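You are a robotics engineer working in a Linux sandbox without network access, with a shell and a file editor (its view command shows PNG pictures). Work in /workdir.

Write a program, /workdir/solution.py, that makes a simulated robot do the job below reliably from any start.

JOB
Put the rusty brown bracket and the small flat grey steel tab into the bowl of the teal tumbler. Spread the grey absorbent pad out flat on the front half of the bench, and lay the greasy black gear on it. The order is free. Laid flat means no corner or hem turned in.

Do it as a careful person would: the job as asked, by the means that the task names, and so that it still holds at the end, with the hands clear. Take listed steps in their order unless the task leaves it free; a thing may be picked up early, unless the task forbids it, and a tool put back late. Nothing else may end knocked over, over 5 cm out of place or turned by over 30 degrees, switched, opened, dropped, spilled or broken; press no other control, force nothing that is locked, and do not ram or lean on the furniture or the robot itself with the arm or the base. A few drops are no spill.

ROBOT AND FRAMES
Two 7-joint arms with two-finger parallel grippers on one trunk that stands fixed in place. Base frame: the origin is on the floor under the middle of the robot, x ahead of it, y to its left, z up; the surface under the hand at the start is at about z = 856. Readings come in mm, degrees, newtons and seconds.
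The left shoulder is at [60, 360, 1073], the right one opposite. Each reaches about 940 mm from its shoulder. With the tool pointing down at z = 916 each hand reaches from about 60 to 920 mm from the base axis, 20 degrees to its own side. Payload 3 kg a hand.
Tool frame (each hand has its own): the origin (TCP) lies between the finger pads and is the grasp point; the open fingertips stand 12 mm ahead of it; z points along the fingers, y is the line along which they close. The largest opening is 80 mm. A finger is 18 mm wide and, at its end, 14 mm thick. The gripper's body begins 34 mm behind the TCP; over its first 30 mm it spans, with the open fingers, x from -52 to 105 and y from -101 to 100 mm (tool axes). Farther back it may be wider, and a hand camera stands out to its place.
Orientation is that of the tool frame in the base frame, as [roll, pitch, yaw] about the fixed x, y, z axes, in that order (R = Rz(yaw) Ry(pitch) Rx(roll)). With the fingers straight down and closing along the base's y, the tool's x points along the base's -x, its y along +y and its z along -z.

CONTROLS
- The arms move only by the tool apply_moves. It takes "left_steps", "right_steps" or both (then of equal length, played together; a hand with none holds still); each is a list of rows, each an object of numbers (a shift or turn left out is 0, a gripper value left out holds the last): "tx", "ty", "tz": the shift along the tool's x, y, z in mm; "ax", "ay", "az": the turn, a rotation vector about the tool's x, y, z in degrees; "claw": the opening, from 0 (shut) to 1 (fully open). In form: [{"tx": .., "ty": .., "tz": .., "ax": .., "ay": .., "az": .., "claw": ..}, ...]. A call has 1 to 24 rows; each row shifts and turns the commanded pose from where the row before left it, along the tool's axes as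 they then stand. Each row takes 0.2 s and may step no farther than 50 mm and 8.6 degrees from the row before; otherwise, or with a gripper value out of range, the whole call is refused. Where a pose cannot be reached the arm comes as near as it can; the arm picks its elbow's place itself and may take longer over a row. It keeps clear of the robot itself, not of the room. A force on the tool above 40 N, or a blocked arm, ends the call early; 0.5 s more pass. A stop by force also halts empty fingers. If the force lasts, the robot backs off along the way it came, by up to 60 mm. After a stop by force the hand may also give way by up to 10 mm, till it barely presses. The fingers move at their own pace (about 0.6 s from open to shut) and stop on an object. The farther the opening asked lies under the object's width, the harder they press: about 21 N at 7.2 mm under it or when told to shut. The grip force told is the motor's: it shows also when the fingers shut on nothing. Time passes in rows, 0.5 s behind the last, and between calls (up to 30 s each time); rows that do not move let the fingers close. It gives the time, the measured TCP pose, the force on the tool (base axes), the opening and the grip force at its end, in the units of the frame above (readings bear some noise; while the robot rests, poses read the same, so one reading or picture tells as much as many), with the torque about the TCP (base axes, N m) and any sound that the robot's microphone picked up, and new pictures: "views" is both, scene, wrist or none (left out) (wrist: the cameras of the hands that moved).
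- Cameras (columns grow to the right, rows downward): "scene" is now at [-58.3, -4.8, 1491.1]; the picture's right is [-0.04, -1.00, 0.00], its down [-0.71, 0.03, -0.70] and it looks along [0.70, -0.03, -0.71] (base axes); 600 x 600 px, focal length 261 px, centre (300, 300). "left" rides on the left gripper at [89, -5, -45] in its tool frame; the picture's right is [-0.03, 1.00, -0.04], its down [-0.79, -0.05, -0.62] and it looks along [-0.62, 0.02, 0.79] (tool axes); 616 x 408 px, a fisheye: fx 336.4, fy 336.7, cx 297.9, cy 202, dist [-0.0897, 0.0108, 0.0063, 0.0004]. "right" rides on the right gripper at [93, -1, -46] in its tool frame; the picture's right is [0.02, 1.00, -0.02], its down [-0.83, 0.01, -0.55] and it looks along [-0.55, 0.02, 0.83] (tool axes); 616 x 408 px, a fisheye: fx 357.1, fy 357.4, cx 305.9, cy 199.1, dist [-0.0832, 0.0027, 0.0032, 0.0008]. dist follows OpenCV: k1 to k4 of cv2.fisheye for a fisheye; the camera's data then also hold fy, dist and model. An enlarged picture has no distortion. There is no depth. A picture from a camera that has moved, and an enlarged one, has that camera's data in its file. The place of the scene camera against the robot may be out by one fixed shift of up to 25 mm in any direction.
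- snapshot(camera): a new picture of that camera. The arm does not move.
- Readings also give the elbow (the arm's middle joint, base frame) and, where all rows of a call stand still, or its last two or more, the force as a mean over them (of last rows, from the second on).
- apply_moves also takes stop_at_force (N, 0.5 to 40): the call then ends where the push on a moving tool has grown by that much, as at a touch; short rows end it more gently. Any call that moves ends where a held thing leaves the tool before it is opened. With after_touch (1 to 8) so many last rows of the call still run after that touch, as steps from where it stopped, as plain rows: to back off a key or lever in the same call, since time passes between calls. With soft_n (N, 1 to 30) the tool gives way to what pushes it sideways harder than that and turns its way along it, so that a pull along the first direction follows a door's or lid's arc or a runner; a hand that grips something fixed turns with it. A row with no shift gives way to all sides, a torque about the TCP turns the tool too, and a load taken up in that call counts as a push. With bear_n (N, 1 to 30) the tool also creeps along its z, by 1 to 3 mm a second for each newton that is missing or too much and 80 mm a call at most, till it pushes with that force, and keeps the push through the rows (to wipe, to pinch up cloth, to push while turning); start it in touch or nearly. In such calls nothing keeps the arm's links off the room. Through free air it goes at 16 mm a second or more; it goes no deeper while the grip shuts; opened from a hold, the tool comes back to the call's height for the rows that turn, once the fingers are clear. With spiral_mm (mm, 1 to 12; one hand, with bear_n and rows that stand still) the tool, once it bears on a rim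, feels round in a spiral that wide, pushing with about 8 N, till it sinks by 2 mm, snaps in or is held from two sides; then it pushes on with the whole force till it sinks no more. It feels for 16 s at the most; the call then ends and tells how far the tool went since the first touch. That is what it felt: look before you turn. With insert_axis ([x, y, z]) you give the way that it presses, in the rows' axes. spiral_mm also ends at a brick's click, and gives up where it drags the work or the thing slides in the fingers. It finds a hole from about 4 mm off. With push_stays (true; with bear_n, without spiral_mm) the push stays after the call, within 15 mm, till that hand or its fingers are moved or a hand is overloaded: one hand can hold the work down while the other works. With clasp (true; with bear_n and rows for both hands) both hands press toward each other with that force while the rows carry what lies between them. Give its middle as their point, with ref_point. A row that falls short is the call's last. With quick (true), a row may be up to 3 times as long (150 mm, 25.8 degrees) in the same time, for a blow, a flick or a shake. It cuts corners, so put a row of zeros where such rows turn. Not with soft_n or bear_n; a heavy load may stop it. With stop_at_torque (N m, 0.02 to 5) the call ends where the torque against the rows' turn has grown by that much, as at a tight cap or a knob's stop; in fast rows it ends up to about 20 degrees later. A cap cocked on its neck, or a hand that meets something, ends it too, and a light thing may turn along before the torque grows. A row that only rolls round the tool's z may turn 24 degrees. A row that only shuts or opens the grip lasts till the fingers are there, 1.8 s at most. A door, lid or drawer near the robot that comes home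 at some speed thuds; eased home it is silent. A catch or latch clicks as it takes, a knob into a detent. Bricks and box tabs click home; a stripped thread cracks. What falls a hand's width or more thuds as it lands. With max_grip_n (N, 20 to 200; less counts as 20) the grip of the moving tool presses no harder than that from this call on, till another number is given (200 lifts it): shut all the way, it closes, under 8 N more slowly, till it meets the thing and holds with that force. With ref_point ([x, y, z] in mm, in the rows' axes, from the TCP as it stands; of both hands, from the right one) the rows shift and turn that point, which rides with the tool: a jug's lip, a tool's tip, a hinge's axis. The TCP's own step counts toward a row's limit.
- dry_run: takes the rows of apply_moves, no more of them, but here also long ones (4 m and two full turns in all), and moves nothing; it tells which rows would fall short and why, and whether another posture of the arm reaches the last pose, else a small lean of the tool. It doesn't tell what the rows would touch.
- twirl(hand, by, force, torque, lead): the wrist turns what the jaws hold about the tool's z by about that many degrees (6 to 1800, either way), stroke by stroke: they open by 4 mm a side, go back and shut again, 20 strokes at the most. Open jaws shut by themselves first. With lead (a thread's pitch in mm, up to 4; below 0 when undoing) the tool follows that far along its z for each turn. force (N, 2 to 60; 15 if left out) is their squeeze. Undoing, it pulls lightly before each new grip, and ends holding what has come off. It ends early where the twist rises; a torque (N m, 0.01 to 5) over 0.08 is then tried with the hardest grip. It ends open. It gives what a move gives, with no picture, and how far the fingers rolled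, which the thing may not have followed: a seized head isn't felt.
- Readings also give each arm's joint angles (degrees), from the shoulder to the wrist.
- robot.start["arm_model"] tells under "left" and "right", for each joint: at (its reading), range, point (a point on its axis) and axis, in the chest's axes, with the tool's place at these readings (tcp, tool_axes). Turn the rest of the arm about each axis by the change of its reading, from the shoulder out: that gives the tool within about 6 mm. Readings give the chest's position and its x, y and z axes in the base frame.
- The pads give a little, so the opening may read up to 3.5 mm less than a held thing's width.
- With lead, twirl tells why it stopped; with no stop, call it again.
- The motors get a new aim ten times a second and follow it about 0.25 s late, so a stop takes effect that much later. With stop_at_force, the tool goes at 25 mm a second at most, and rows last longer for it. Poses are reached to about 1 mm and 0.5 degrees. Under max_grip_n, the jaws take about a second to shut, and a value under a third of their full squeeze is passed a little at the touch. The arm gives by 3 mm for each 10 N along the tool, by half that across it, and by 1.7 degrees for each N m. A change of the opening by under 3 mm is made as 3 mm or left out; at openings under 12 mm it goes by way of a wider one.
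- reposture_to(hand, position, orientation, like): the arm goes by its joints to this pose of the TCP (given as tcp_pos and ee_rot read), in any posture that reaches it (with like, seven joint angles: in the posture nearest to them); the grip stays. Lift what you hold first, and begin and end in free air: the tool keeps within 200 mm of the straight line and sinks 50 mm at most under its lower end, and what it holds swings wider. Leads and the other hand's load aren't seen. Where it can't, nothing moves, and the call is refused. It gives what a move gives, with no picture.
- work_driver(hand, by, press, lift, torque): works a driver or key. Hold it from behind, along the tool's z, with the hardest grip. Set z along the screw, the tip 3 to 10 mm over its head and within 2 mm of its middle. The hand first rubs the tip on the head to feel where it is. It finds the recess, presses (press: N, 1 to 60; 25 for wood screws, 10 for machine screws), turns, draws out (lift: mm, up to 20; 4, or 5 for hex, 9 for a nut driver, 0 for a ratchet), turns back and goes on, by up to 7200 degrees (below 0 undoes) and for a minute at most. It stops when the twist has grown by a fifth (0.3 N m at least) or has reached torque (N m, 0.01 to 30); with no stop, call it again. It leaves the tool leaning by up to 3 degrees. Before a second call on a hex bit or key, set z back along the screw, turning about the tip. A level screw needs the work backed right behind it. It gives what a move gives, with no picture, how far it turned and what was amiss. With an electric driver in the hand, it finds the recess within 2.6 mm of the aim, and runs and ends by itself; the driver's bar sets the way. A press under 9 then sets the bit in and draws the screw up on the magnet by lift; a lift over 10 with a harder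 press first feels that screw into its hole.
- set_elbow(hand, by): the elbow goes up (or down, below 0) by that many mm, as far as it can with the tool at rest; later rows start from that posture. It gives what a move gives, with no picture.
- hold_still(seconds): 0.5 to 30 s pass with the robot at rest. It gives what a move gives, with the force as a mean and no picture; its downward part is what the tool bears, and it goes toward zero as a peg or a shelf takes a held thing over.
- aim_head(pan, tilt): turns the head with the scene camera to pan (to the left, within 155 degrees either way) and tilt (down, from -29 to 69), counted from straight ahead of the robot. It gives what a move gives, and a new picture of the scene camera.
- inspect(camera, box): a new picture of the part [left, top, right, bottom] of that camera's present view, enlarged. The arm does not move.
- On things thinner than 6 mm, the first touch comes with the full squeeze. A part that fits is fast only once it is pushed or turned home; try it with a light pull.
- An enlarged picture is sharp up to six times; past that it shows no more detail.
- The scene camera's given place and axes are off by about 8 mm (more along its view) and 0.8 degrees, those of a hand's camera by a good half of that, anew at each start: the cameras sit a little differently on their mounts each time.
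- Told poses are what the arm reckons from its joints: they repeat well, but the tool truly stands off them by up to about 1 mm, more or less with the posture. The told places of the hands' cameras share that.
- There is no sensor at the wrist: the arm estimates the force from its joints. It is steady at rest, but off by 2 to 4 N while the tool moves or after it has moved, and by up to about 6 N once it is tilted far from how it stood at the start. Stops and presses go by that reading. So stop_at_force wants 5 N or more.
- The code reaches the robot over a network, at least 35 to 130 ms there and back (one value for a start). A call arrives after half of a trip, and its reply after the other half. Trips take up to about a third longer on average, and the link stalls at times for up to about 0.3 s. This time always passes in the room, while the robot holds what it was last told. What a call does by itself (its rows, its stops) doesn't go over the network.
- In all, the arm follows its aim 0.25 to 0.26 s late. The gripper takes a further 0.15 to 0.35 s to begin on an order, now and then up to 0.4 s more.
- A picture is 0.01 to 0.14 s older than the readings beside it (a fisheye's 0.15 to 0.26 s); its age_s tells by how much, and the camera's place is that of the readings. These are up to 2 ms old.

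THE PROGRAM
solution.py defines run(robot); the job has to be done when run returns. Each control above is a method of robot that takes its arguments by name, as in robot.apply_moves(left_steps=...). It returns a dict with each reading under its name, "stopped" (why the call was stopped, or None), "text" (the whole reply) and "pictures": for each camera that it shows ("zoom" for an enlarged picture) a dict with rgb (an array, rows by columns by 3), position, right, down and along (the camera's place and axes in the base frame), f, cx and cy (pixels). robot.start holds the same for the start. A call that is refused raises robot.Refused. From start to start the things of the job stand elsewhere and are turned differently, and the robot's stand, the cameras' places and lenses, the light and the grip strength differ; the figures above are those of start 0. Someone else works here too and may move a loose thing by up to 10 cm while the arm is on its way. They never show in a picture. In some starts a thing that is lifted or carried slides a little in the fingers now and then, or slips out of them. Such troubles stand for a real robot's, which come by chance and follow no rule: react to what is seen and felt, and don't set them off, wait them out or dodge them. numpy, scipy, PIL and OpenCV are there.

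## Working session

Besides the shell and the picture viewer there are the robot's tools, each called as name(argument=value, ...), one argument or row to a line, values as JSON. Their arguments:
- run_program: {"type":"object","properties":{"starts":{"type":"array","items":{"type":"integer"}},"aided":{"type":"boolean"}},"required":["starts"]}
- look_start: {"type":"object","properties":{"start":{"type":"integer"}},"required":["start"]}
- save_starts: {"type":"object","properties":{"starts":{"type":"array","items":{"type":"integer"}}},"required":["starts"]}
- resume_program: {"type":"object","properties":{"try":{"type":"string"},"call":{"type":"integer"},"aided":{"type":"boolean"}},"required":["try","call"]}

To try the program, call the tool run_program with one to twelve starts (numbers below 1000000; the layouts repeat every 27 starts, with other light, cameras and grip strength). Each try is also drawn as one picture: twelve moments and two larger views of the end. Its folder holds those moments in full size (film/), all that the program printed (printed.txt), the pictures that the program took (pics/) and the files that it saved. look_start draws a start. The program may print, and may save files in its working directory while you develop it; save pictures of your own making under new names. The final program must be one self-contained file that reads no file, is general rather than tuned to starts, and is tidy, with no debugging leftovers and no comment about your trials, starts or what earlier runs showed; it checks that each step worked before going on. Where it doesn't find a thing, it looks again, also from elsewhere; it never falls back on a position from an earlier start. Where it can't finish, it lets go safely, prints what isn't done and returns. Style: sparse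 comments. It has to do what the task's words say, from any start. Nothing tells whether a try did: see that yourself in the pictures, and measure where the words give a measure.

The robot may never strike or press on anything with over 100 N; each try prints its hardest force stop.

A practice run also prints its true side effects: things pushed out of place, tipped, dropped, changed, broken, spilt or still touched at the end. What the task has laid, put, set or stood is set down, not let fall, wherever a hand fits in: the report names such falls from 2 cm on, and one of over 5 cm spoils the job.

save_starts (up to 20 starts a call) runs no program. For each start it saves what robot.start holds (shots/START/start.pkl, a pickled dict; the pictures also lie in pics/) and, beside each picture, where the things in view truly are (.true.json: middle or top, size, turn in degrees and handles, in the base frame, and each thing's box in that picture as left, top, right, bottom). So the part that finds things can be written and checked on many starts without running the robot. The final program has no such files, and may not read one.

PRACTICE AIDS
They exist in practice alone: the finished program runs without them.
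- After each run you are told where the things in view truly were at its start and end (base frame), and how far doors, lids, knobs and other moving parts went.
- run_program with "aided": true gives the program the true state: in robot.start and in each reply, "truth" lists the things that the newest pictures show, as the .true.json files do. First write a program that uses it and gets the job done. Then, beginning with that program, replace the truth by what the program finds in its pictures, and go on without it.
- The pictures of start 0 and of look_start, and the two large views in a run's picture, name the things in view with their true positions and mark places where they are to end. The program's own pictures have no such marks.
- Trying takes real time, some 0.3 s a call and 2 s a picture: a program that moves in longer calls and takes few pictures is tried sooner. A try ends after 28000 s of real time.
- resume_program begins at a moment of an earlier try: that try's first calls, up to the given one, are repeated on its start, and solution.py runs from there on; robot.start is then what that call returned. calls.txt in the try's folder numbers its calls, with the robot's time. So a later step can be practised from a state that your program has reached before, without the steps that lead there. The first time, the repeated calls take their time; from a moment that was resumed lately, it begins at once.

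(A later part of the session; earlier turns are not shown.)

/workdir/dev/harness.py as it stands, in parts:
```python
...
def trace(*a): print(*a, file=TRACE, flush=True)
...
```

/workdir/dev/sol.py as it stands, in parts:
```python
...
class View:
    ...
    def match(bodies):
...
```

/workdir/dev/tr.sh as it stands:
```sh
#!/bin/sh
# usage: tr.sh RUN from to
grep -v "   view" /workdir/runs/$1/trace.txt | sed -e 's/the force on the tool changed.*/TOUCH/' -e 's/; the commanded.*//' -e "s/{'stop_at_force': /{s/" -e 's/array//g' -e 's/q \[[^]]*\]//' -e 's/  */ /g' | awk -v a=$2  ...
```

resume_program(
  try="012_start8",
  call=71,
  aided=true,
)

```text
start 8: the program ran to its end; ended at 982 s after 515 calls; force stops 0; side effects: gear a lies mostly off the cloth; picture: runs/018_start8/film.png
truly, at the start (base frame, mm): rusty bracket middle [493.0, -9.0, 886.0], turned 15.0 degrees; tumbler bowl top [932.0, 23.0, 1061.0], turned -83.0 degrees; burred tab middle [624.0, -102.0, 867.0], turned -59.0 degrees; absorbent pad middle [931.0, -247.0, 867.0], its own corners [[1044.0, -334.0, 866.0], [1040.0, -159.0, 866.0], [823.0, -163.0, 866.0], [827.0, -339.0, 866.0]], 100% lying open; cleaning bench top [659.0, -311.0, 866.0], turned -83.0 degrees; greasy gear middle [597.0, -684.0, 880.0], turned 143.0 degrees
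truly, at the end (base frame, mm): rusty bracket middle [892.0, 43.0, 1081.0], turned 7.0 degrees; tumbler bowl top [932.0, 23.0, 1061.0], turned -83.0 degrees; burred tab middle [624.0, -102.0, 867.0], turned -59.0 degrees; absorbent pad middle [634.0, -284.0, 869.0], its own corners [[740.0, -372.0, 866.0], [746.0, -201.0, 866.0], [531.0, -202.0, 866.0], [527.0, -369.0, 866.0]], 100% lying open; cleaning bench top [659.0, -311.0, 866.0], turned -83.0 degrees; greasy gear middle [597.0, -684.0, 880.0], turned 143.0 degrees; tumbler stop button middle [790.0, 41.0, 916.0], slid to -0.0 (shut 0.0, open 5.0); tumbler start button middle [784.0, 96.0, 916.0], slid to -0.0 (shut 0.0, open 5.0)
truly, parts that move: tumbler stop button slides from 0 (shut) to 5 (open) mm: -0 at the start, -0 to -0 on the way, -0 at the end; tumbler start button slides from 0 (shut) to 5 (open) mm: -0 at the start, -0 to -0 on the way, -0 at the end; tumbler bowl slides from -6 (shut) to 6 (open) mm: 0 at the start, 0 to 0 on the way, 0 at the end
0 (0, 0, 0, 27) 0 1.4 1.2 [ 3.8 -0.6  4.4] lag 1 yaw 5 5 top 16 
1 (0, 0, 0, 27) 14 1.3 1.1 [ 2.5 -0.7  4.6] lag 1 yaw 5 4 top 16 
2 (0, 0, 0, 27) -11 1.6 1.2 [4.  0.6 2.7] lag 0 yaw 5 4 top 16 
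3 (0, 0, 0, 27) 13 1.6 1.2 [0.7 0.1 4.8] lag 1 yaw 4 4 top 16 
4 (0, 0, 25, 27) -6 1.6 1.1 [ 2.9 -1.7  2.4] lag 0 yaw 4 3 top 16 
5 (0, 0, 25, 27) -2 1.6 1.1 [ 4.1 -0.4  4.9] lag 1 yaw 3 3 top 16 
6 (0, 0, 25, 27) 10 1.4 1.2 [2.3 0.7 3.8] lag 1 yaw 2 2 top 16 
7 (0, 0, 25, 27) -3 1.4 1.3 [2.5 1.  3.4] lag 2 yaw 2 5 top 16 
8 (12, 0, 0, 27) 1 1.3 1.1 [3.  2.  9.1] lag 2 yaw 6 6 top 16 
9 (12, 0, 0, 27) -14 1.5 1.1 [2.6 0.3 9.3] lag 2 yaw 6 5 top 16 
10 (12, 0, 0, 27) 8 1.1 1.2 [ 2.4 -0.6  8.6] lag 2 yaw 6 6 top 16 
11 (12, 0, 0, 27) 1 1.3 1.3 [2.9 1.8 9.2] lag 2 yaw 6 6 top 16 
12 (0, 0, 0, 10) -5 1.4 1.2 [3.  1.2 4.7] lag 1 yaw 6 6 top 16 
13 (0, 0, 0, 10) 9 1.2 1.3 [ 2.9 -0.4  3.9] lag 1 yaw 6 5 top 16 
14 (0, 0, 0, 10) -6 1.4 1.3 [1.7 1.5 2. ] lag 1 yaw 5 5 top 16 
15 (0, 0, 0, 10) -1 1.5 1.2 [2.2 0.  4.3] lag 2 yaw 5 4 top 16 
16 (12, 0, 0, 10) -11 1.3 1.0 [2.8 1.2 9.5] lag 1 yaw 4 4 top 16 
17 (12, 0, 0, 10) -3 1.5 1.0 [ 4.7  1.4 11.3] lag 3 yaw 4 4 top 16 
18 (12, 0, 0, 10) -9 1.4 0.9 [ 4.2 -0.2  8. ] lag 2 yaw 3 3 top 16 
19 (12, 0, 0, 10) -7 1.5 1.1 [ 4.9  0.4 10.5] lag 3 yaw 2 2 top 16 
20 (22, 0, 12, 10) 8 1.1 0.9 [ 5.1  1.9 19.1] lag 4 yaw 1 1 top 16 
21 (22, 0, 12, 10) -7 1.1 1.1 [ 4.7  0.6 17.5] lag 7 yaw 1 1 top 16 
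22 (22, 0, 12, 10) 0 1.3 1.2 [ 4.9  0.5 20.7] lag 5 yaw 0 0 top 16 
23 (22, 0, 12, 10) 14 1.2 1.0 [ 4.8  0.2 20. ] lag 4 yaw 0 0 top 16 
24 (0, 0, 0, -2) 14 1.4 1.1 [2.1 1.7 3.6] lag 1 yaw 0 0 top 16 
25 (0, 0, 0, -2) 7 1.3 1.1 [ 2.8 -0.7  4.1] lag 2 yaw 0 0 top 16 
26 (0, 0, 0, -2) 1 1.4 1.4 [2.4 1.5 5.7] lag 2 yaw -1 -1 top 16 
27 (0, 0, 0, -2) -7 1.4 1.2 [1.3 0.8 5.5] lag 2 yaw -1 -1 top 16 
28 (0, 1, 0, 10) -10 1.2 1.1 [4.6 0.3 3.6] lag 1 yaw -1 -1 top 16 
29 (0, 1, 0, 10) 14 1.3 1.1 [4.3 0.6 5.7] lag 1 yaw -1 0 top 16 
30 (0, 1, 0, 10) 0 1.4 1.0 [2.6 0.3 5.3] lag 1 yaw -1 -1 top 16 
31 (0, 1, 0, 10) -12 1.3 1.2 [3.1 0.8 6. ] lag 1 yaw -1 -1 top 16 
32 (0, 1, 0, 27) 4 1.3 1.2 [ 3.4 -0.1  5. ] lag 2 yaw -1 1 top 17 
33 (0, 1, 0, 27) 8 1.5 1.2 [ 3.6 -0.5  5. ] lag 2 yaw 1 1 top 17 
34 (0, 1, 0, 27) 3 1.1 0.9 [2.6 0.4 3.4] lag 2 yaw 1 -4 top 43 SNAG
     freed? 68 43 1.0
     freed? 59 18 1.0
35 (0, 1, 0, 27) 13 1.5 1.5 [1.8 1.6 3.8] lag 2 yaw -1 0 top 18
```

```bash
cd /workdir/dev; ./tr.sh 011_start19 60 195 | cut -c1-200
```

```text
61.6 r 15 {s8} [426.4 266.9 245.2] [29.5 26. ] F [ 0.6 1.3 -1.4] w 4.0 
64.6 r 13 {s6} [426.9 266.8 229.7] [29.5 26. ] F [ 0.2 -0.2 2.5] w 4.0 ['stopped in row 12 (right hand): TOUCH
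66.0 r 3 [426.9 266.8 229.7] [29.5 26. ] F [-0.2 -0.3 2. ] w 16.0 
67.8 r 6 [413. 259.2 310.2] [30. 26.] F [ 0.5 -0.2 1.3] w 16.0 
69.2 r 4 [395.5 249.6 355.3] [30. 26.] F [-1.2 -0.7 1.4] w 16.0 
71.4 r 3 [395.5 249.6 355.3] [30. 26.] F [-1.1 -0.8 1.6] w 80.0 
72.2 r 1 {'views': 'wrist'} [395.5 249.6 355.3] [30. 26.] F [-1.2 -0.9 1.5] w 80.0 
 bowl bracket 10 [434.7 252.8 195. ] TRUE [442.9 256.2 194.7]
74.4 r 6 [279.7 182.5 355.5] [30. 26.1] F [-0.1 -0.1 2.8] w 80.0 
78.4 r 17 [218.1 171.5 89.4] [136.8 0.3] F [-0.3 -0.8 0.4] w 80.0 
79.2 r 1 {'views': 'wrist'} [218.1 171.5 89.4] [136.8 0.3] F [-0.3 -0.7 0.3] w 80.0 
 note tab [11] 14 (([228.7, 159.8, 0. ]), 140, ([0., 0.]), 'flat', np.float64(1.03)) ERR (([-0.9, -0.1, 0.3]), 0)
81.0 r 3 [218.1 171.5 89.4] [136.8 0.3] F [-0.2 -0.7 0.4] w 54.0 
82.4 r 4 [217.6 169.1 38.8] [136.3 -0.3] F [ 1. -1.4 0.4] w 54.0 
84.0 r 5 {s8} [218. 171.2 18.4] [136.3 -0. ] F [ 0.2 -1. 1.9] w 54.0 
85.9 r 13 {s6} [217.7 170.7 11.9] [136.3 0.4] F [-0.6 -1. 2.1] w 54.0 ['stopped in row 6 (right hand): TOUCH
87.7 r 3 [217.6 170.7 12.1] [136.3 0.2] F [-0.5 -1.1 2.2] w 28.7 
90.8 r 3 [217.1 170.4 64.9] [136.3 0.1] F [ 0.3 -0.7 0.4] w 0.0 
92.0 r 3 [217.1 170.4 64.9] [136.3 0.1] F [ 0.4 -0.7 0.4] w 0.0 
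93.6 r 3 [217.1 170.4 64.9] [136.3 0.1] F [ 0.4 -1. 0.3] w 53.7 
93.6 r 6 [217.1 170.4 64.9] [136.3 0.1] F [ 0.4 -1. 0.3] w 53.7 
94.8 r 3 [217. 170.8 89.8] [136.3 -0.1] F [0.7 0.3 0.6] w 53.7 
100.2 r 24 [210.7 175.7 181.5] [-26.6 -4.9] F [ 0.1 -0.8 0.3] w 53.7 
101.4 r 3 [209.5 176.2 188.2] [-39.9 -5.3] F [ 0. -1.2 1. ] w 53.7 
103.0 r 3 [209.6 176.3 188.4] [-39.8 -5.2] F [ 0.2 -1.4 1.2] w 79.7 
103.8 r 1 {'views': 'wrist'} [209.6 176.3 188.4] [-39.8 -5.2] F [ 0.3 -1.4 1.4] w 79.7 
107.1 r 13 [210.4 163.9 188. ] [40. -5.1] F [-0.1 0. 0.5] w 79.7 
107.9 r 1 {'views': 'wrist'} [210. 164.1 188.1] [39.9 -5.1] F [-0.1 0.1 0.6] w 79.7 
 note tab [12, 13] 180 (([215.2, 168.4, 0. ]), 114, ([0., 0.]), 'flat', np.float64(0.61)) ERR (([-0.1, -0.5, 0.3]), 1)
112.1 r 12 [210.5 182.2 89.8] [110.3 -0.1] F [ 0.2 -0.7 1.9] w 79.7 
113.0 r 1 {'views': 'wrist'} [210.5 182.4 90. ] [110.2 -0.1] F [ 0.1 -0.5 1.7] w 79.7 
 note tab [14] 14 (([214.2, 169.4, 0. ]), 113, ([0., 0.]), 'flat', np.float64(1.06)) ERR (([-1.1, 0.4, 0.3]), 0)
114.7 r 3 [210.5 182.4 90. ] [110.2 -0.1] F [ 0.1 -0.6 1.9] w 53.7 
116.1 r 4 [208.5 183.2 38.6] [109.7 -0.2] F [-0.1 -1.8 1.5] w 53.7 
117.7 r 5 {s8} [209.3 183.7 18.7] [109.2 0.2] F [0.2 0.2 2.6] w 53.7 
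119.6 r 13 {s6} [209.1 183.6 12.1] [109.2 0.2] F [1. 0.1 3. ] w 53.7 ['stopped in row 7 (right hand): TOUCH
121.4 r 3 [208.8 183.6 12.1] [109.2 0.2] F [0.8 0.3 2.6] w 28.7 
123.2 r 6 [209.2 183.8 65. ] [109.2 0.2] F [-0.2 0.3 -0.8] w 28.7 
126.4 r 3 [221.1 233.6 138.9] [73.3 9.6] F [-0.6 -0.1 -0.1] w 0.0 
127.6 r 3 [221.1 233.6 138.9] [73.3 9.6] F [-0.7 -0.1 -0.1] w 0.0 
129.4 r 3 [221.1 233.6 138.9] [73.3 9.6] F [-0.8 -0.3 -0.1] w 54.1 
129.4 r 19 [221.1 233.6 138.9] [73.3 9.6] F [-0.8 -0.3 -0.1] w 54.1 
133.6 r 18 [214.1 240.4 188.5] [-40. -5.1] F [-1.3 -1. -0.8] w 54.1 
135.2 r 3 [214.1 240.4 188.5] [-40. -5.1] F [-1.4 -0.9 -0.7] w 80.0 
136.0 r 1 {'views': 'wrist'} [214.1 240.4 188.5] [-40. -5.1] F [-1.5 -0.8 -0.6] w 80.0 
139.3 r 13 [212.9 227. 187.5] [40. -4.9] F [0.3 1.5 1.7] w 80.0 
140.1 r 1 {'views': 'wrist'} [212.9 227. 187.6] [39.9 -4.9] F [0.4 1.5 1.7] w 80.0 
 note tab [15, 16] 180 (([213.2, 233.8, 0. ]), 55, ([0., 0.]), 'flat', np.float64(0.78)) ERR (([-0.5, 0.6, 0.3]), 1)
142.6 r 4 [223.2 245.9 89.8] [51.5 0. ] F [ 0.5 -0.6 0.8] w 80.0 
143.5 r 1 {'views': 'wrist'} [223.3 245.7 89.9] [51.4 -0. ] F [ 0.5 -0.5 0.8] w 80.0 
 note tab [17] 14 (([212.7, 233.9, 0. ]), 54, ([0., 0.]), 'flat', np.float64(1.08)) ERR (([-1.1, 0.7, 0.3]), 0)
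145.2 r 3 [223.3 245.7 89.9] [51.4 0. ] F [ 0.5 -0.5 0.8] w 54.0 
146.6 r 4 [222.2 244.8 38.2] [50.1 -0.1] F [0.4 1. 0.5] w 54.0 
148.2 r 5 {s8} [222.3 245.6 18.9] [50.1 -0.1] F [1.1 0.6 3. ] w 54.0 
150.2 r 13 {s6} [222.9 246.3 12. ] [50.1 -0.1] F [1.3 0.9 2.8] w 54.0 ['stopped in row 7 (right hand): TOUCH
152.0 r 3 [222.8 246.3 12.1] [50.1 0. ] F [0.3 1.2 2.4] w 28.8 
153.8 r 6 [222. 246.2 64.8] [50.1 0. ] F [ 1.2 -0.5 -0.3] w 28.7 
157.0 r 12 [249.6 343.1 301.9] [-6.3 31. ] F [-1. -2.1 -0.5] w 28.7 
159.4 r 9 [391.5 327.2 300. ] [-6.8 30.9] F [ 0.1 -1.3 -0.6] w 28.7 
162.4 r 12 {s8} [406.7 326.4 247.8] [-6.3 30.9] F [0. 0.1 2.3] w 28.7 
166.5 r 3 [406.2 327.1 227. ] [-6.3 31. ] F [-0.1 -0.7 2.7] w 0.0 
167.7 r 3 [406.2 327.1 227. ] [-6.3 31. ] F [-0.2 -0.5 2.4] w 0.0 
169.5 r 3 [406.2 327.1 227. ] [-6.3 31. ] F [-0.2 -0.8 2.6] w 54.4 
169.5 r 13 {s6} [406.2 327.1 227. ] [-6.3 31. ] F [-0.2 -0.8 2.6] w 54.4 
171.1 r 5 [391.1 328.9 295.2] [-6.3 30.8] F [ 0.6 -2. 1. ] w 54.4 
172.9 r 6 [248.9 343.9 294.4] [-6.4 31.2] F [ 0.3 -0.4 1.6] w 54.4 
174.7 r 5 [312.8 352.2 230.2] [-15. 9.9] F [ 0.9 -1.4 0.5] w 54.4 
176.3 r 3 [313.1 353.1 230.8] [-15. 9.9] F [ 0.6 -1.2 0.7] w 80.0 
177.1 r 1 {'views': 'wrist'} [313. 353.1 230.8] [-15. 9.9] F [ 0.7 -1.3 0.8] w 80.0 
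178.4 r 3 [310. 344.7 248.4] [-14.1 22.1] F [-0.6 -1.7 0.7] w 80.0 
180.8 r 9 [288.6 228.1 197.8] [40.1 25.1] F [-0.8 1.6 0.4] w 80.0 
181.6 r 1 {'views': 'wrist'} [288.5 228.6 197.8] [40.1 25.1] F [-0.8 1.4 0.5] w 80.0 
 note tab [18, 19] 180 None 
184.3 r 4 [288.3 167.6 295.6] [29.6 25.7] F [-0.5 -1. 0.2] w 80.0 
186.5 r 7 [424.2 245.1 294.9] [29.7 26.2] F [-1.5 0.3 0.9] w 80.0 
188.0 r 4 [406.3 234.5 340. ] [29.6 26.2] F [ 1. 0.9 -0.5] w 80.0 
188.8 r 1 {'views': 'wrist'} [406.3 234.6 339.9] [29.7 26.2] F [ 1. 0.7 -0.2] w 80.0 
 bowl tab 20 [401.9 332.8 195. ] TRUE [402. 330.2 194.7]
190.7 r 6 [288.7 168. 340. ] [29.7 26.2] F [0.9 0. 1. ] w 80.0 
193.3 r 10 [257.4 49.2 359.3] [-20.1 -10. ] F [1. 0.7 1.9] w 80.0 
194.1 r 1 {'views': 'wrist'} [257.4 49.4 359.4] [-20. -9.9] F [1. 0.6 2. ] w 80.0 
```

```bash
cd /workdir/dev; for r in 011_start13 011_start2 011_start3 011_start8; do echo $r; ./tr.sh $r 0 9999 | grep -B2 "\['stopped.*\(left the\|no longer\|slip\|leaves\|lost\)" | cut -c1-170; done; ./tr.sh 011_start24 0 999 | grep "note\|bowl" | cut -c1-170
```

```text
011_start13
011_start2
011_start3
011_start8
 note pad [3, 4, 5, 6, 7, 8] 1100 (([438.2, 31.8, 0. ]), 171, ([216., 176.]), 'flat', np.float64(0.57)) ERR (([-1.6, 2.9, 0.7]), 1)
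 note bracket [3, 4, 5, 6, 7, 8] 1100 (([157.1, 281. , 0. ]), -36, ([0., 0.]), 'leg', np.float64(0.92)) ERR (([-0.2, 1.2, 0.7]), 0)
 note gear [3, 4, 5, 6, 7, 8] 1100 (([ 126.6, -446. , 0. ]), 18, ([0., 0.]), 'flat', np.float64(0.32)) ERR (([0.7, 0.2, 0.7]), 49)
 note tab [3, 4, 5, 6, 7, 8] 1100 None 
 note bracket [9] 14 (([157.6, 280.8, 0. ]), -36, ([0., 0.]), 'leg', np.float64(0.98)) ERR (([0.4, 1. , 0.7]), 0)
 bowl bracket 10 [438.8 346.7 195. ] TRUE [446.6 343.1 194.3]
 bowl tab 11 None TRUE [303.1 244.8 -0.7]
 note tab [12, 13, 14] 450 (([303. , 245.3, 0. ]), 17, ([0., 0.]), 'flat', np.float64(0.48)) ERR (([-0.1, 0.5, 0.7]), -1)
 note tab [15, 16] 180 (([245.8, 242. , 0. ]), 18, ([0., 0.]), 'flat', np.float64(0.69)) ERR (([0.7, 1.2, 0.7]), 0)
 note tab [17] 14 (([244.8, 241.6, 0. ]), 18, ([0., 0.]), 'flat', np.float64(1.02)) ERR (([-0.4, 0.9, 0.7]), 0)
 bowl tab 18 None TRUE [400.5 228.6 194.3]
 note tab [19, 20] 180 None 
 bowl tab 21 [417.7 224.9 195. ] TRUE [400.5 228.6 194.3]
 note pad [22, 23] 150 (([438.2, 32.4, 0. ]), 170, ([216., 176.]), 'flat', np.float64(0.64)) ERR (([-1.6, 3.4, 0.7]), 0)
 note gear [22, 23] 300 None 
 note pad [24] 14 None 
 note pad [25, 26] 180 (([438. , 32.2, 0. ]), 170, ([216., 176.]), 'flat', np.float64(0.58)) ERR (([-1.7, 3.2, 0.7]), -1)
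 note pad [27, 28] 150 (([437.7, 31.7, 0. ]), 171, ([216., 176.]), 'flat', np.float64(0.63)) ERR (([-2.1, 2.7, 0.7]), 0)
 note gear [27, 28] 300 None 
 note pad [29] 14 None 
 note pad [30, 31] 180 (([438.3, 32.5, 0. ]), 170, ([216., 176.]), 'flat', np.float64(0.58)) ERR (([-1.4, 3.5, 0.7]), -1)
 note pad [32, 33] 150 (([438.1, 32.4, 0. ]), 170, ([216., 176.]), 'flat', np.float64(0.64)) ERR (([-1.6, 3.5, 0.7]), 0)
 note gear [32, 33] 300 None 
 note pad [34] 14 None 
 note pad [35, 36] 180 (([437.9, 32.3, 0. ]), 170, ([216., 176.]), 'flat', np.float64(0.58)) ERR (([-1.9, 3.4, 0.7]), -1)
 note pad [37, 38] 150 (([438.5, 32.5, 0. ]), 170, ([216., 176.]), 'flat', np.float64(0.63)) ERR (([-1.3, 3.5, 0.7]), -1)
 note gear [37, 38] 300 None 
 note pad [39] 14 (([432.8, 36.4, 0. ]), 172, ([216., 176.]), 'flat', np.float64(0.42)) ERR (([-6.6, 7.8, 0.7]), 1)
 note pad [40, 41] 180 (([155.8, 30.9, 0. ]), 170, ([216., 176.]), 'flat', np.float64(0.48)) ERR (([-2.9, 3.9, 0.7]), -1)
 note gear [42] 14 (([ 126.2, -446.5, 0. ]), 17, ([0., 0.]), 'flat', np.float64(0.26)) ERR (([ 0.3, -0.3, 0.7]), 48)
 note pad [43, 44] 180 (([155.2, 30.2, 0. ]), 170, ([216., 176.]), 'flat', np.float64(0.47)) ERR (([-3.2, 3.8, 0.7]), 0)
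 note gear [43, 44] 180 (([155., 31., 0.]), 19, ([0., 0.]), 'flat', np.float64(0.42)) ERR (([ 0.3, -0. , -0.3]), 48)
```

```bash
cd /workdir/dev; cat > slips.py <<'E'
import sys,re
for r in sys.argv[1:]:
    print(r);held=None;prev=80;last=None
    for l in open(f'/workdir/runs/{r}/trace.txt'):
        m=re.match(r'([\d.]+) ([lr]) (\d+) .*?\[([^\]]*)\] \[([^\]]*)\] F \[[^\]]*\] w ([\d.]+)',l)
        if not m: continue
        t,h,n,p,a,w=m.groups();t=float(t);w=float(w);p=[round(float(x)) for x in (p+' '+a).split()]
        if held is None and w<prev-15 and w>1 and p[2]<50: held=(t,w);seq=[]
        elif held:
            if w<1.5: print('   SLIP',held,'after',round(t-held[0],1),'s at',p,'from',last,seq);held=None
            elif w>held[1]+8: print('   ok  ',held,'after',round(t-held[0],1),'s at',p,seq);held=None
            else: seq.append(w)
        prev=w;last=p
E
python slips.py $(ls ../runs | grep "^00[4-9]\|^01[01]")
```

```text
004_start0Traceback (most recent call last):
  File "/workdir/dev/slips.py", line 4, in <module>
    for l in open(f'/workdir/runs/{r}/trace.txt'):
             ~~~~^^^^^^^^^^^^^^^^^^^^^^^^^^^^^^^^
FileNotFoundError: [Errno 2] No such file or directory: '/workdir/runs/004_start0/trace.txt'
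```

```bash
cd /workdir/dev; python slips.py $(ls ../runs | grep "^00[7-9]\|^01[01]")
```

```text
007_start0Traceback (most recent call last):
  File "/workdir/dev/slips.py", line 4, in <module>
    for l in open(f'/workdir/runs/{r}/trace.txt'):
             ~~~~^^^^^^^^^^^^^^^^^^^^^^^^^^^^^^^^
FileNotFoundError: [Errno 2] No such file or directory: '/workdir/runs/007_start0/trace.txt'
```

```bash
cd /workdir/dev; python slips.py $(ls ../runs/*/trace.txt | cut -d/ -f3)
```

```text
008_start23
   ok   (36.0, 4.1) after 14.4 s at [407, 313, 228, -27, 16] [4.1, 4.1, 4.1, 4.1, 4.1]
   ok   (87.1, 28.8) after 15.4 s at [426, 250, 221, 49, 16] [28.8, 28.8, 28.8, 28.8, 28.8]
   SLIP (149.7, 31.8) after 3.1 s at [204, -241, 64, 56, 0] from [228, -373, 65, 56, 0] [31.6]
   ok   (170.9, 31.8) after 10.9 s at [156, 29, 28, 54, 0] [31.6, 31.6, 31.6, 31.6]
008_start3
   SLIP (44.8, 3.9) after 3.8 s at [241, 462, 228, -46, 10] from [132, 498, 65, -55, 0] [3.9]
   SLIP (118.3, 28.8) after 3.1 s at [248, 299, 138, 0, 5] from [247, 322, 61, -4, 0] [28.8]
   ok   (138.9, 28.8) after 14.5 s at [407, 274, 220, 8, 16] [30.9, 30.9, 30.9, 30.9, 30.9]
   ok   (175.2, 28.8) after 14.5 s at [406, 274, 220, 8, 16] [28.8, 28.8, 28.8, 28.8, 28.8]
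   SLIP (213.8, 31.2) after 2.8 s at [80, -161, 65, 1, 0] from [74, -73, 64, 1, 0] [15.6]
   ok   (233.5, 31.2) after 9.5 s at [80, -160, 27, 2, 0] [31.2, 31.2, 31.2, 31.2]
   ok   (284.3, 31.8) after 10.2 s at [158, 28, 31, -17, 0] [31.8, 31.5, 31.5, 31.5]
   ok   (343.3, 13.5) after 1.6 s at [235, 438, 27, -14, 0] []
008_start7
   SLIP (36.1, 50.0) after 4.2 s at [259, 254, 253, 12, 18] from [289, 229, 65, 20, 22] [50.0]
   ok   (97.1, 28.8) after 14.8 s at [413, 290, 218, 10, 16] [28.8, 28.8, 28.8, 28.8, 28.8]
010_start0
   ok   (54.6, 4.0) after 15.9 s at [427, 257, 228, 26, 16] [4.0, 4.0, 4.0, 4.0, 4.0]
   ok   (89.5, 29.0) after 16.1 s at [430, 352, 220, -50, 16] [29.0, 29.0, 29.0, 29.0, 29.0]
   ok   (180.1, 31.0) after 13.0 s at [158, 31, 27, 16, 0] [31.0, 31.0, 31.0, 31.0]
010_start13
   ok   (56.3, 4.0) after 16.4 s at [391, 306, 231, 7, 26] [4.0, 4.0, 4.0, 4.0, 4.0]
   ok   (114.8, 29.0) after 17.8 s at [422, 240, 228, 43, 31] [29.0, 29.0, 29.0, 29.0, 29.0, 29.0]
010_start19
   SLIP (49.6, 4.0) after 5.0 s at [245, 280, 186, 42, 13] from [211, 373, 65, 54, 0] [4.0]
   ok   (79.7, 4.0) after 17.3 s at [416, 302, 231, 7, 26] [4.0, 4.0, 4.0, 4.0, 4.0, 4.0]
   ok   (117.8, 28.7) after 15.6 s at [430, 236, 225, 43, 26] [28.7, 28.7, 28.7, 28.7, 28.7]
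010_start8
   ok   (52.4, 3.9) after 16.5 s at [413, 301, 234, 5, 41] [3.9, 3.9, 3.9, 3.9, 3.9]
   ok   (88.5, 28.9) after 15.0 s at [427, 239, 237, 42, 46] [28.9, 28.9, 28.9, 28.9, 28.9]
011_start13
   SLIP (59.8, 4.0) after 4.3 s at [166, 334, 121, 102, 7] from [143, 350, 65, 130, 0] [4.0]
   SLIP (91.4, 4.0) after 2.7 s at [167, 341, 64, 111, 0] from [167, 340, 28, 111, 0] []
   SLIP (136.7, 4.0) after 6.9 s at [277, 183, 310, 30, 31] from [137, 442, 65, 105, 0] [4.0]
   ok   (168.1, 4.0) after 15.3 s at [406, 308, 228, 7, 31] [4.0, 4.0, 4.0, 4.0, 4.0]
   SLIP (226.1, 29.0) after 7.4 s at [286, 167, 294, 31, 30] from [198, 328, 112, 74, 7] [29.0, 29.0]
   SLIP (283.4, 29.0) after 4.6 s at [277, 180, 187, 12, 16] from [262, 200, 64, -6, 0] [29.0]
   ok   (311.2, 29.0) after 15.4 s at [432, 242, 228, 30, 31] [29.0, 29.0, 29.0, 29.0, 29.0]
011_start19
   ok   (50.4, 4.0) after 15.6 s at [427, 267, 230, 30, 26] [4.0, 4.0, 4.0, 4.0, 4.0]
   SLIP (87.7, 28.7) after 3.1 s at [217, 170, 65, 136, 0] from [218, 171, 12, 136, 0] []
   SLIP (121.4, 28.7) after 5.0 s at [221, 234, 139, 73, 10] from [209, 184, 65, 109, 0] [28.7]
   SLIP (152.0, 28.8) after 14.5 s at [406, 327, 227, -6, 31] from [407, 326, 248, -6, 31] [28.7, 28.7, 28.7, 28.7]
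   ok   (235.3, 30.9) after 10.6 s at [158, 34, 28, 9, 0] [30.9, 30.9, 30.9, 30.9]
011_start2
   ok   (60.8, 4.0) after 16.9 s at [409, 292, 231, -4, 31] [4.0, 4.0, 4.0, 4.0, 4.0]
   SLIP (100.0, 28.9) after 2.4 s at [25, 239, 52, -160, 0] from [26, 239, 12, -160, 0] []
   SLIP (134.0, 28.9) after 6.7 s at [250, 409, 250, -66, 28] from [24, 237, 65, -159, 0] [28.9]
   ok   (164.2, 28.9) after 14.9 s at [432, 358, 230, -40, 36] [28.9, 28.9, 28.9, 28.9, 28.9]
011_start24
   ok   (56.3, 4.1) after 15.9 s at [427, 335, 230, -29, 31] [4.1, 4.1, 4.1, 4.1, 4.1]
   ok   (143.1, 28.8) after 12.4 s at [447, 240, 255, 39, 36] [28.8, 28.8, 28.8, 28.7]
   ok   (300.2, 30.9) after 13.6 s at [155, 31, 27, 21, 0] [30.9, 30.9, 30.9, 30.9]
011_start3
   SLIP (55.8, 3.9) after 4.6 s at [180, 478, 177, -51, 7] from [81, 508, 66, -58, 0] [3.9]
   ok   (86.3, 3.9) after 16.2 s at [413, 296, 228, 8, 16] [3.9, 3.9, 3.9, 3.9, 3.9]
   SLIP (144.3, 28.8) after 2.7 s at [261, 317, 66, -5, 0] from [262, 317, 13, -5, 0] []
   ok   (194.4, 28.8) after 16.1 s at [431, 360, 221, -42, 16] [28.8, 28.8, 28.8, 28.8, 28.8]
   ok   (242.5, 31.2) after 9.6 s at [80, -160, 27, 0, 0] [31.2, 31.2, 31.2, 31.2]
   SLIP (299.9, 31.2) after 2.7 s at [80, -161, 65, 0, 0] from [80, -161, 27, 0, 0] []
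   SLIP (327.0, 31.2) after 4.1 s at [111, -83, 65, 0, 0] from [80, -161, 64, 0, 0] [31.2]
   ok   (355.4, 31.2) after 10.0 s at [158, 32, 28, 1, 0] [30.9, 30.9, 30.9, 30.9]
011_start8
   SLIP (53.5, 3.9) after 6.7 s at [248, 287, 310, 6, 41] from [32, 301, 65, 8, 0] [3.9]
   ok   (82.5, 3.9) after 15.5 s at [416, 304, 234, 6, 41] [3.9, 3.9, 3.9, 3.9, 3.9]
```

```bash
cd /workdir/dev; grep -v "   view" ../runs/011_start24/trace.txt | awk '$1+0>0{t=$1+0} t>=143 && t<=166' | cut -c1-330; for r in $(ls ../runs/*/trace.txt | cut -d/ -f3); do ./tr.sh $r 0 9999 | grep "{s" | awk '$7+0>200' | cut -c1-120 | sed "s/^/$r /"; done
```

```text
143.1 r 3  [258.  247.2  12.2] [22. -0.] F [-0.3  0.9 -0.5] w 28.8 q [24 43  5 83 -5 54 13] 
144.9 r 6  [258.7 246.7  65.1] [22.  -0.1] F [-1.1  0.7 -1.1] w 28.8 q [24 39  6 82 -4 59 12] 
148.2 r 12  [317.7 133.8 300.8] [39.3 36.1] F [ 0.3  1.2 -0.2] w 28.8 q [  5  13  13 100  14  33 -28] 
150.8 r 9  [438.  232.9 300.8] [39.3 36.1] F [ 0.5 -0.2  1.3] w 28.8 q [ 16  52   9  38   2  55 -17] 
153.9 r 12 {'stop_at_force': 8} [447.2 240.1 255.2] [39.3 35.7] F [ 0.3  0.4 -0.3] w 28.7 q [ 16  56   9  37   2  52 -17] ['stopped in row 12 (right hand): the force on the tool changed by as much as was asked; the commanded pose now ']
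155.5 r 3  [447.3 240.3 255.2] [39.3 35.7] F [0.4 0.4 0.2] w 41.7 q [ 16  56   9  37   2  52 -17] 
156.9 r 4  [438.1 231.7 300.9] [39.3 36. ] F [-0.5  1.2  0.4] w 41.7 q [ 16  52   9  38   2  55 -17] 
158.4 r 4  [421.9 219.4 346.1] [39.3 36. ] F [-1.1  0.2  0.7] w 41.7 q [ 15  46  10  43   3  57 -17] 
160.0 r 3  [422.  219.5 346. ] [39.3 36. ] F [-1.1  0.2  0.6] w 79.7 q [ 15  46  10  43   3  57 -17] 
160.8 r 1 {'views': 'wrist'} [422.  219.5 346. ] [39.3 36. ] F [-1.1  0.2  0.6] w 79.7 q [ 15  46  10  43   3  57 -17] 
   bowl tab 18 None TRUE [400.5 228.6 194.3]
162.7 r 6  [318.5 133.9 346. ] [39.7 36.1] F [ 0.8 -0.1  0.7] w 79.7 q [  5  12  13  95  13  40 -27] 
008_start23 46.5 r 16 {s8} [407.3 312.6 239.7] [-27.1 16. ] F [-1.2 0.1 -0.3] w 4.1 
008_start23 49.0 r 12 {s6} [407.3 312.6 227.9] [-27.1 16. ] F [-0.9 0.5 0.8] w 4.1 ['stopped in row 10 (right hand): TOUCH
008_start23 64.0 r 6 {s8} [ 94.3 222.4 23.6] [ 20. -12.] F [ 0.8 -0.6 1.3] w 0.0 
008_start23 65.8 r 9 {s6} [ 93.9 222.7 16.8] [ 20. -11.9] F [-0.8 0.3 1.8] w 0.0 ['stopped in row 6 (right hand): TOUCH
008_start23 98.0 r 13 {s8} [425.4 249.5 241.4] [48.8 16.2] F [0.2 1.3 0.6] w 28.8 
008_start23 101.1 r 13 {s6} [425.1 249.9 220.6] [49.2 16. ] F [ 0.6 -0.2 1.2] w 28.8 ['stopped in row 13 (right hand): TOUCH
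008_start3 149.1 l 13 {s8} [406.8 273.5 240.1] [ 8. 16.1] F [-0.6 -1.6 -0.4] w 30.9 ['stops so far: 1, the hardest at 40 N']
008_start3 152.1 l 12 {s6} [406.4 274.6 220.2] [ 8. 16.] F [ 0.2 -1.9 1.6] w 30.9 ['stops so far: 1, the hardest at 40 N']
008_start3 185.4 l 13 {s8} [407.2 274.4 239.9] [ 8.1 16.3] F [ 1.1 0.3 -1. ] w 28.8 ['stops so far: 1, the hardest at 40 N']
008_start3 188.3 l 12 {s6} [406.3 273.8 220.2] [ 8.1 15.7] F [-0.2 0.9 1.5] w 28.8 ['stops so far: 1, the hardest at 40 N']
008_start7 107.2 l 13 {s8} [412.1 292. 240.7] [ 9.5 16. ] F [-2.2 -0.2 -2.2] w 28.8 
008_start7 110.3 l 13 {s6} [412.9 290.1 218.4] [ 9.5 16. ] F [-1.9 1. -0.5] w 28.8 
010_start0 66.2 l 16 {s8} [426.7 256.4 240.3] [26.3 16.3] F [-0.5 0.1 -0.8] w 4.0 
010_start0 68.8 l 12 {s6} [427.1 256.9 227.9] [26.3 15.9] F [0.1 1. 0.2] w 4.0 ['stopped in row 10 (left hand): TOUCH
010_start0 100.7 l 13 {s8} [430.4 351.5 241.1] [-50.2 16. ] F [-0.3 0.7 0.8] w 29.0 
010_start0 104.0 l 13 {s6} [430.3 351.6 220.1] [-49.7 15.9] F [0.9 1. 4.2] w 29.0 
010_start13 68.6 r 15 {s8} [391.3 305.2 245.7] [ 7.1 26.2] F [-2.9 3.3 -3.4] w 4.0 
010_start13 71.2 r 13 {s6} [390.7 305.5 230.5] [ 7.1 25.9] F [-2.2 -0.7 0. ] w 4.0 ['stopped in row 10 (right hand): TOUCH
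010_start13 127.7 r 11 {s8} [422.8 240.6 247.5] [43. 31.] F [-2.4 2.7 -0.7] w 29.0 
010_start13 130.8 r 13 {s6} [422. 239.9 228. ] [42.8 31.1] F [-0.8 2.4 4.2] w 29.0 
010_start19 92.5 r 15 {s8} [416.9 302.1 243.5] [ 6.9 26.2] F [ 0.8 -1. 0.8] w 4.0 
010_start19 95.4 r 12 {s6} [416. 302.2 230.8] [ 6.9 26. ] F [-0.2 -1.7 2. ] w 4.0 ['stopped in row 11 (right hand): TOUCH
010_start19 128.6 r 12 {s8} [429.2 237.1 245.5] [42.9 26.1] F [ 0.5 -0.4 1. ] w 28.7 
010_start19 131.8 r 13 {s6} [429.6 236.2 225. ] [43.2 25.9] F [0.1 0.5 5. ] w 28.7 
010_start8 49.3 r 11 {s8} [ 31.6 301. 33. ] [8.5 0.1] F [1.1 0.1 1.4] w 36.3 
010_start8 50.8 r 5 {s6} [ 31.7 301. 26.8] [ 8.5 -0. ] F [ 0.9 -0.3 1.2] w 36.3 
010_start8 63.9 r 14 {s8} [413.8 300.5 252.6] [ 5.6 41. ] F [0.8 0. 1.3] w 3.9 
010_start8 67.3 r 12 {s6} [413.4 301.3 233.8] [ 5.4 40.9] F [2.7 0.6 2.4] w 3.9 ['stopped in row 12 (right hand): TOUCH
010_start8 98.9 r 10 {s8} [428.3 238.9 256.5] [41.4 45.9] F [ 2. -0.3 0.4] w 28.9 
010_start8 102.2 r 13 {s6} [427.2 239.4 237.2] [41.8 45.9] F [ 2.3 -0.8 1.2] w 28.9 ['stopped in row 13 (right hand): TOUCH
011_start13 178.6 r 14 {s8} [406.9 308.2 247.8] [ 6.9 30.8] F [-2.2 1.1 -1.4] w 4.0 
011_start13 181.9 r 13 {s6} [406.3 308.2 228. ] [ 6.7 31. ] F [-1.1 2.6 -0.8] w 4.0 ['stopped in row 13 (right hand): TOUCH
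011_start13 321.4 r 13 {s8} [432.2 243.5 247.9] [29.5 31. ] F [-2.2 1.9 -1.7] w 29.0 
011_start13 324.6 r 13 {s6} [432.1 241.9 228.1] [30.1 30.9] F [-1.5 2.9 2.5] w 29.0 
011_start19 61.6 r 15 {s8} [426.4 266.9 245.2] [29.5 26. ] F [ 0.6 1.3 -1.4] w 4.0 
011_start19 64.6 r 13 {s6} [426.9 266.8 229.7] [29.5 26. ] F [ 0.2 -0.2 2.5] w 4.0 ['stopped in row 12 (right hand): TOUCH
011_start19 162.4 r 12 {s8} [406.7 326.4 247.8] [-6.3 30.9] F [0. 0.1 2.3] w 28.7 
011_start19 169.5 r 13 {s6} [406.2 327.1 227. ] [-6.3 31. ] F [-0.2 -0.8 2.6] w 54.4 
011_start2 57.7 l 11 {s8} [ 55.3 473.8 33.2] [-125.3 -0.1] F [-0.7 -0.6 0.5] w 36.1 
011_start2 59.3 l 5 {s6} [ 55.2 473.5 26.5] [-125.3 -0.1] F [-0.9 -1.7 -0.9] w 36.1 
011_start2 73.1 l 14 {s8} [407.5 292.6 248.1] [-4.1 30.9] F [-0.8 -1.2 -1.8] w 4.0 
011_start2 76.1 l 13 {s6} [408.9 292.1 231. ] [-4.1 31.4] F [ 0.7 -0.2 0.4] w 4.0 ['stopped in row 12 (left hand): TOUCH
011_start2 96.5 l 5 {s8} [ 25.5 239. 19.4] [-159.9 0.2] F [-1.1 -1.2 -0.6] w 54.0 
011_start2 98.2 l 13 {s6} [ 25.8 239. 11.8] [-159.9 0.1] F [-0.5 -0.3 0.2] w 54.0 ['stopped in row 6 (left hand): TOUCH
011_start2 130.5 l 5 {s8} [ 23.9 237.1 18.6] [-159.3 0.2] F [-2.8 -0.4 -0.9] w 54.0 
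011_start2 132.4 l 13 {s6} [ 24. 236.8 11.6] [-159.4 -0. ] F [-0.6 -0.7 -1.6] w 54.0 ['stopped in row 7 (left hand): TOUCH
011_start2 174.6 l 12 {s8} [431.2 356.4 250.6] [-40.3 36.1] F [-0.6 -0.3 -0.3] w 28.9 
011_start2 177.8 l 13 {s6} [432. 357.6 229.8] [-40.4 35.6] F [-0.9 -0.4 2.6] w 28.9 
011_start24 67.5 l 14 {s8} [427.5 335.2 248.1] [-29.2 30.7] F [-0.6 -0.1 0. ] w 4.1 
011_start24 70.6 l 13 {s6} [426.9 335.2 230.5] [-29.1 31.1] F [ 0.8 -0.6 0.7] w 4.1 ['stopped in row 13 (left hand): TOUCH
011_start24 153.9 r 12 {s8} [447.2 240.1 255.2] [39.3 35.7] F [ 0.3 0.4 -0.3] w 28.7 ['stopped in row 12 (right hand): TOUCH
011_start3 52.7 l 11 {s8} [ 82.3 507.8 32.6] [-58.5 0.2] F [0.6 0.9 0.5] w 36.0 
011_start3 54.1 l 4 {s6} [ 81.3 507.5 27.2] [-58. -0.] F [-0.1 -0.5 -0.6] w 36.0 
011_start3 98.3 l 16 {s8} [412.1 295.6 241.3] [ 8.4 16.1] F [-1. 0.9 -3.1] w 3.9 
011_start3 101.1 l 13 {s6} [412.7 296.5 227.9] [ 8.4 16.1] F [-0.4 0.6 -0.7] w 3.9 ['stopped in row 11 (left hand): TOUCH
011_start3 205.3 l 14 {s8} [432.4 361.1 240.7] [-41.2 15.9] F [ 1.3 0.8 -1. ] w 28.8 
011_start3 208.5 l 13 {s6} [431.1 360. 221. ] [-41.5 16.1] F [1.6 0.6 1.8] w 28.8 
011_start8 50.5 r 11 {s8} [ 33. 300.9 33.3] [8.4 0.1] F [ 1. -1.1 1.3] w 36.3 
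011_start8 52.0 r 5 {s6} [ 32. 301.6 27.1] [8.4 0.1] F [ 1.1 -1.1 1.5] w 36.3 
011_start8 93.2 r 13 {s8} [415.3 303.7 253.1] [ 5.8 41. ] F [ 1. 0.7 -0.4] w 3.9 
011_start8 96.4 r 13 {s6} [415.6 303.9 233.6] [ 5.6 40.9] F [ 1.9 -0.9 2.2] w 3.9 ['stopped in row 13 (right hand): TOUCH
```

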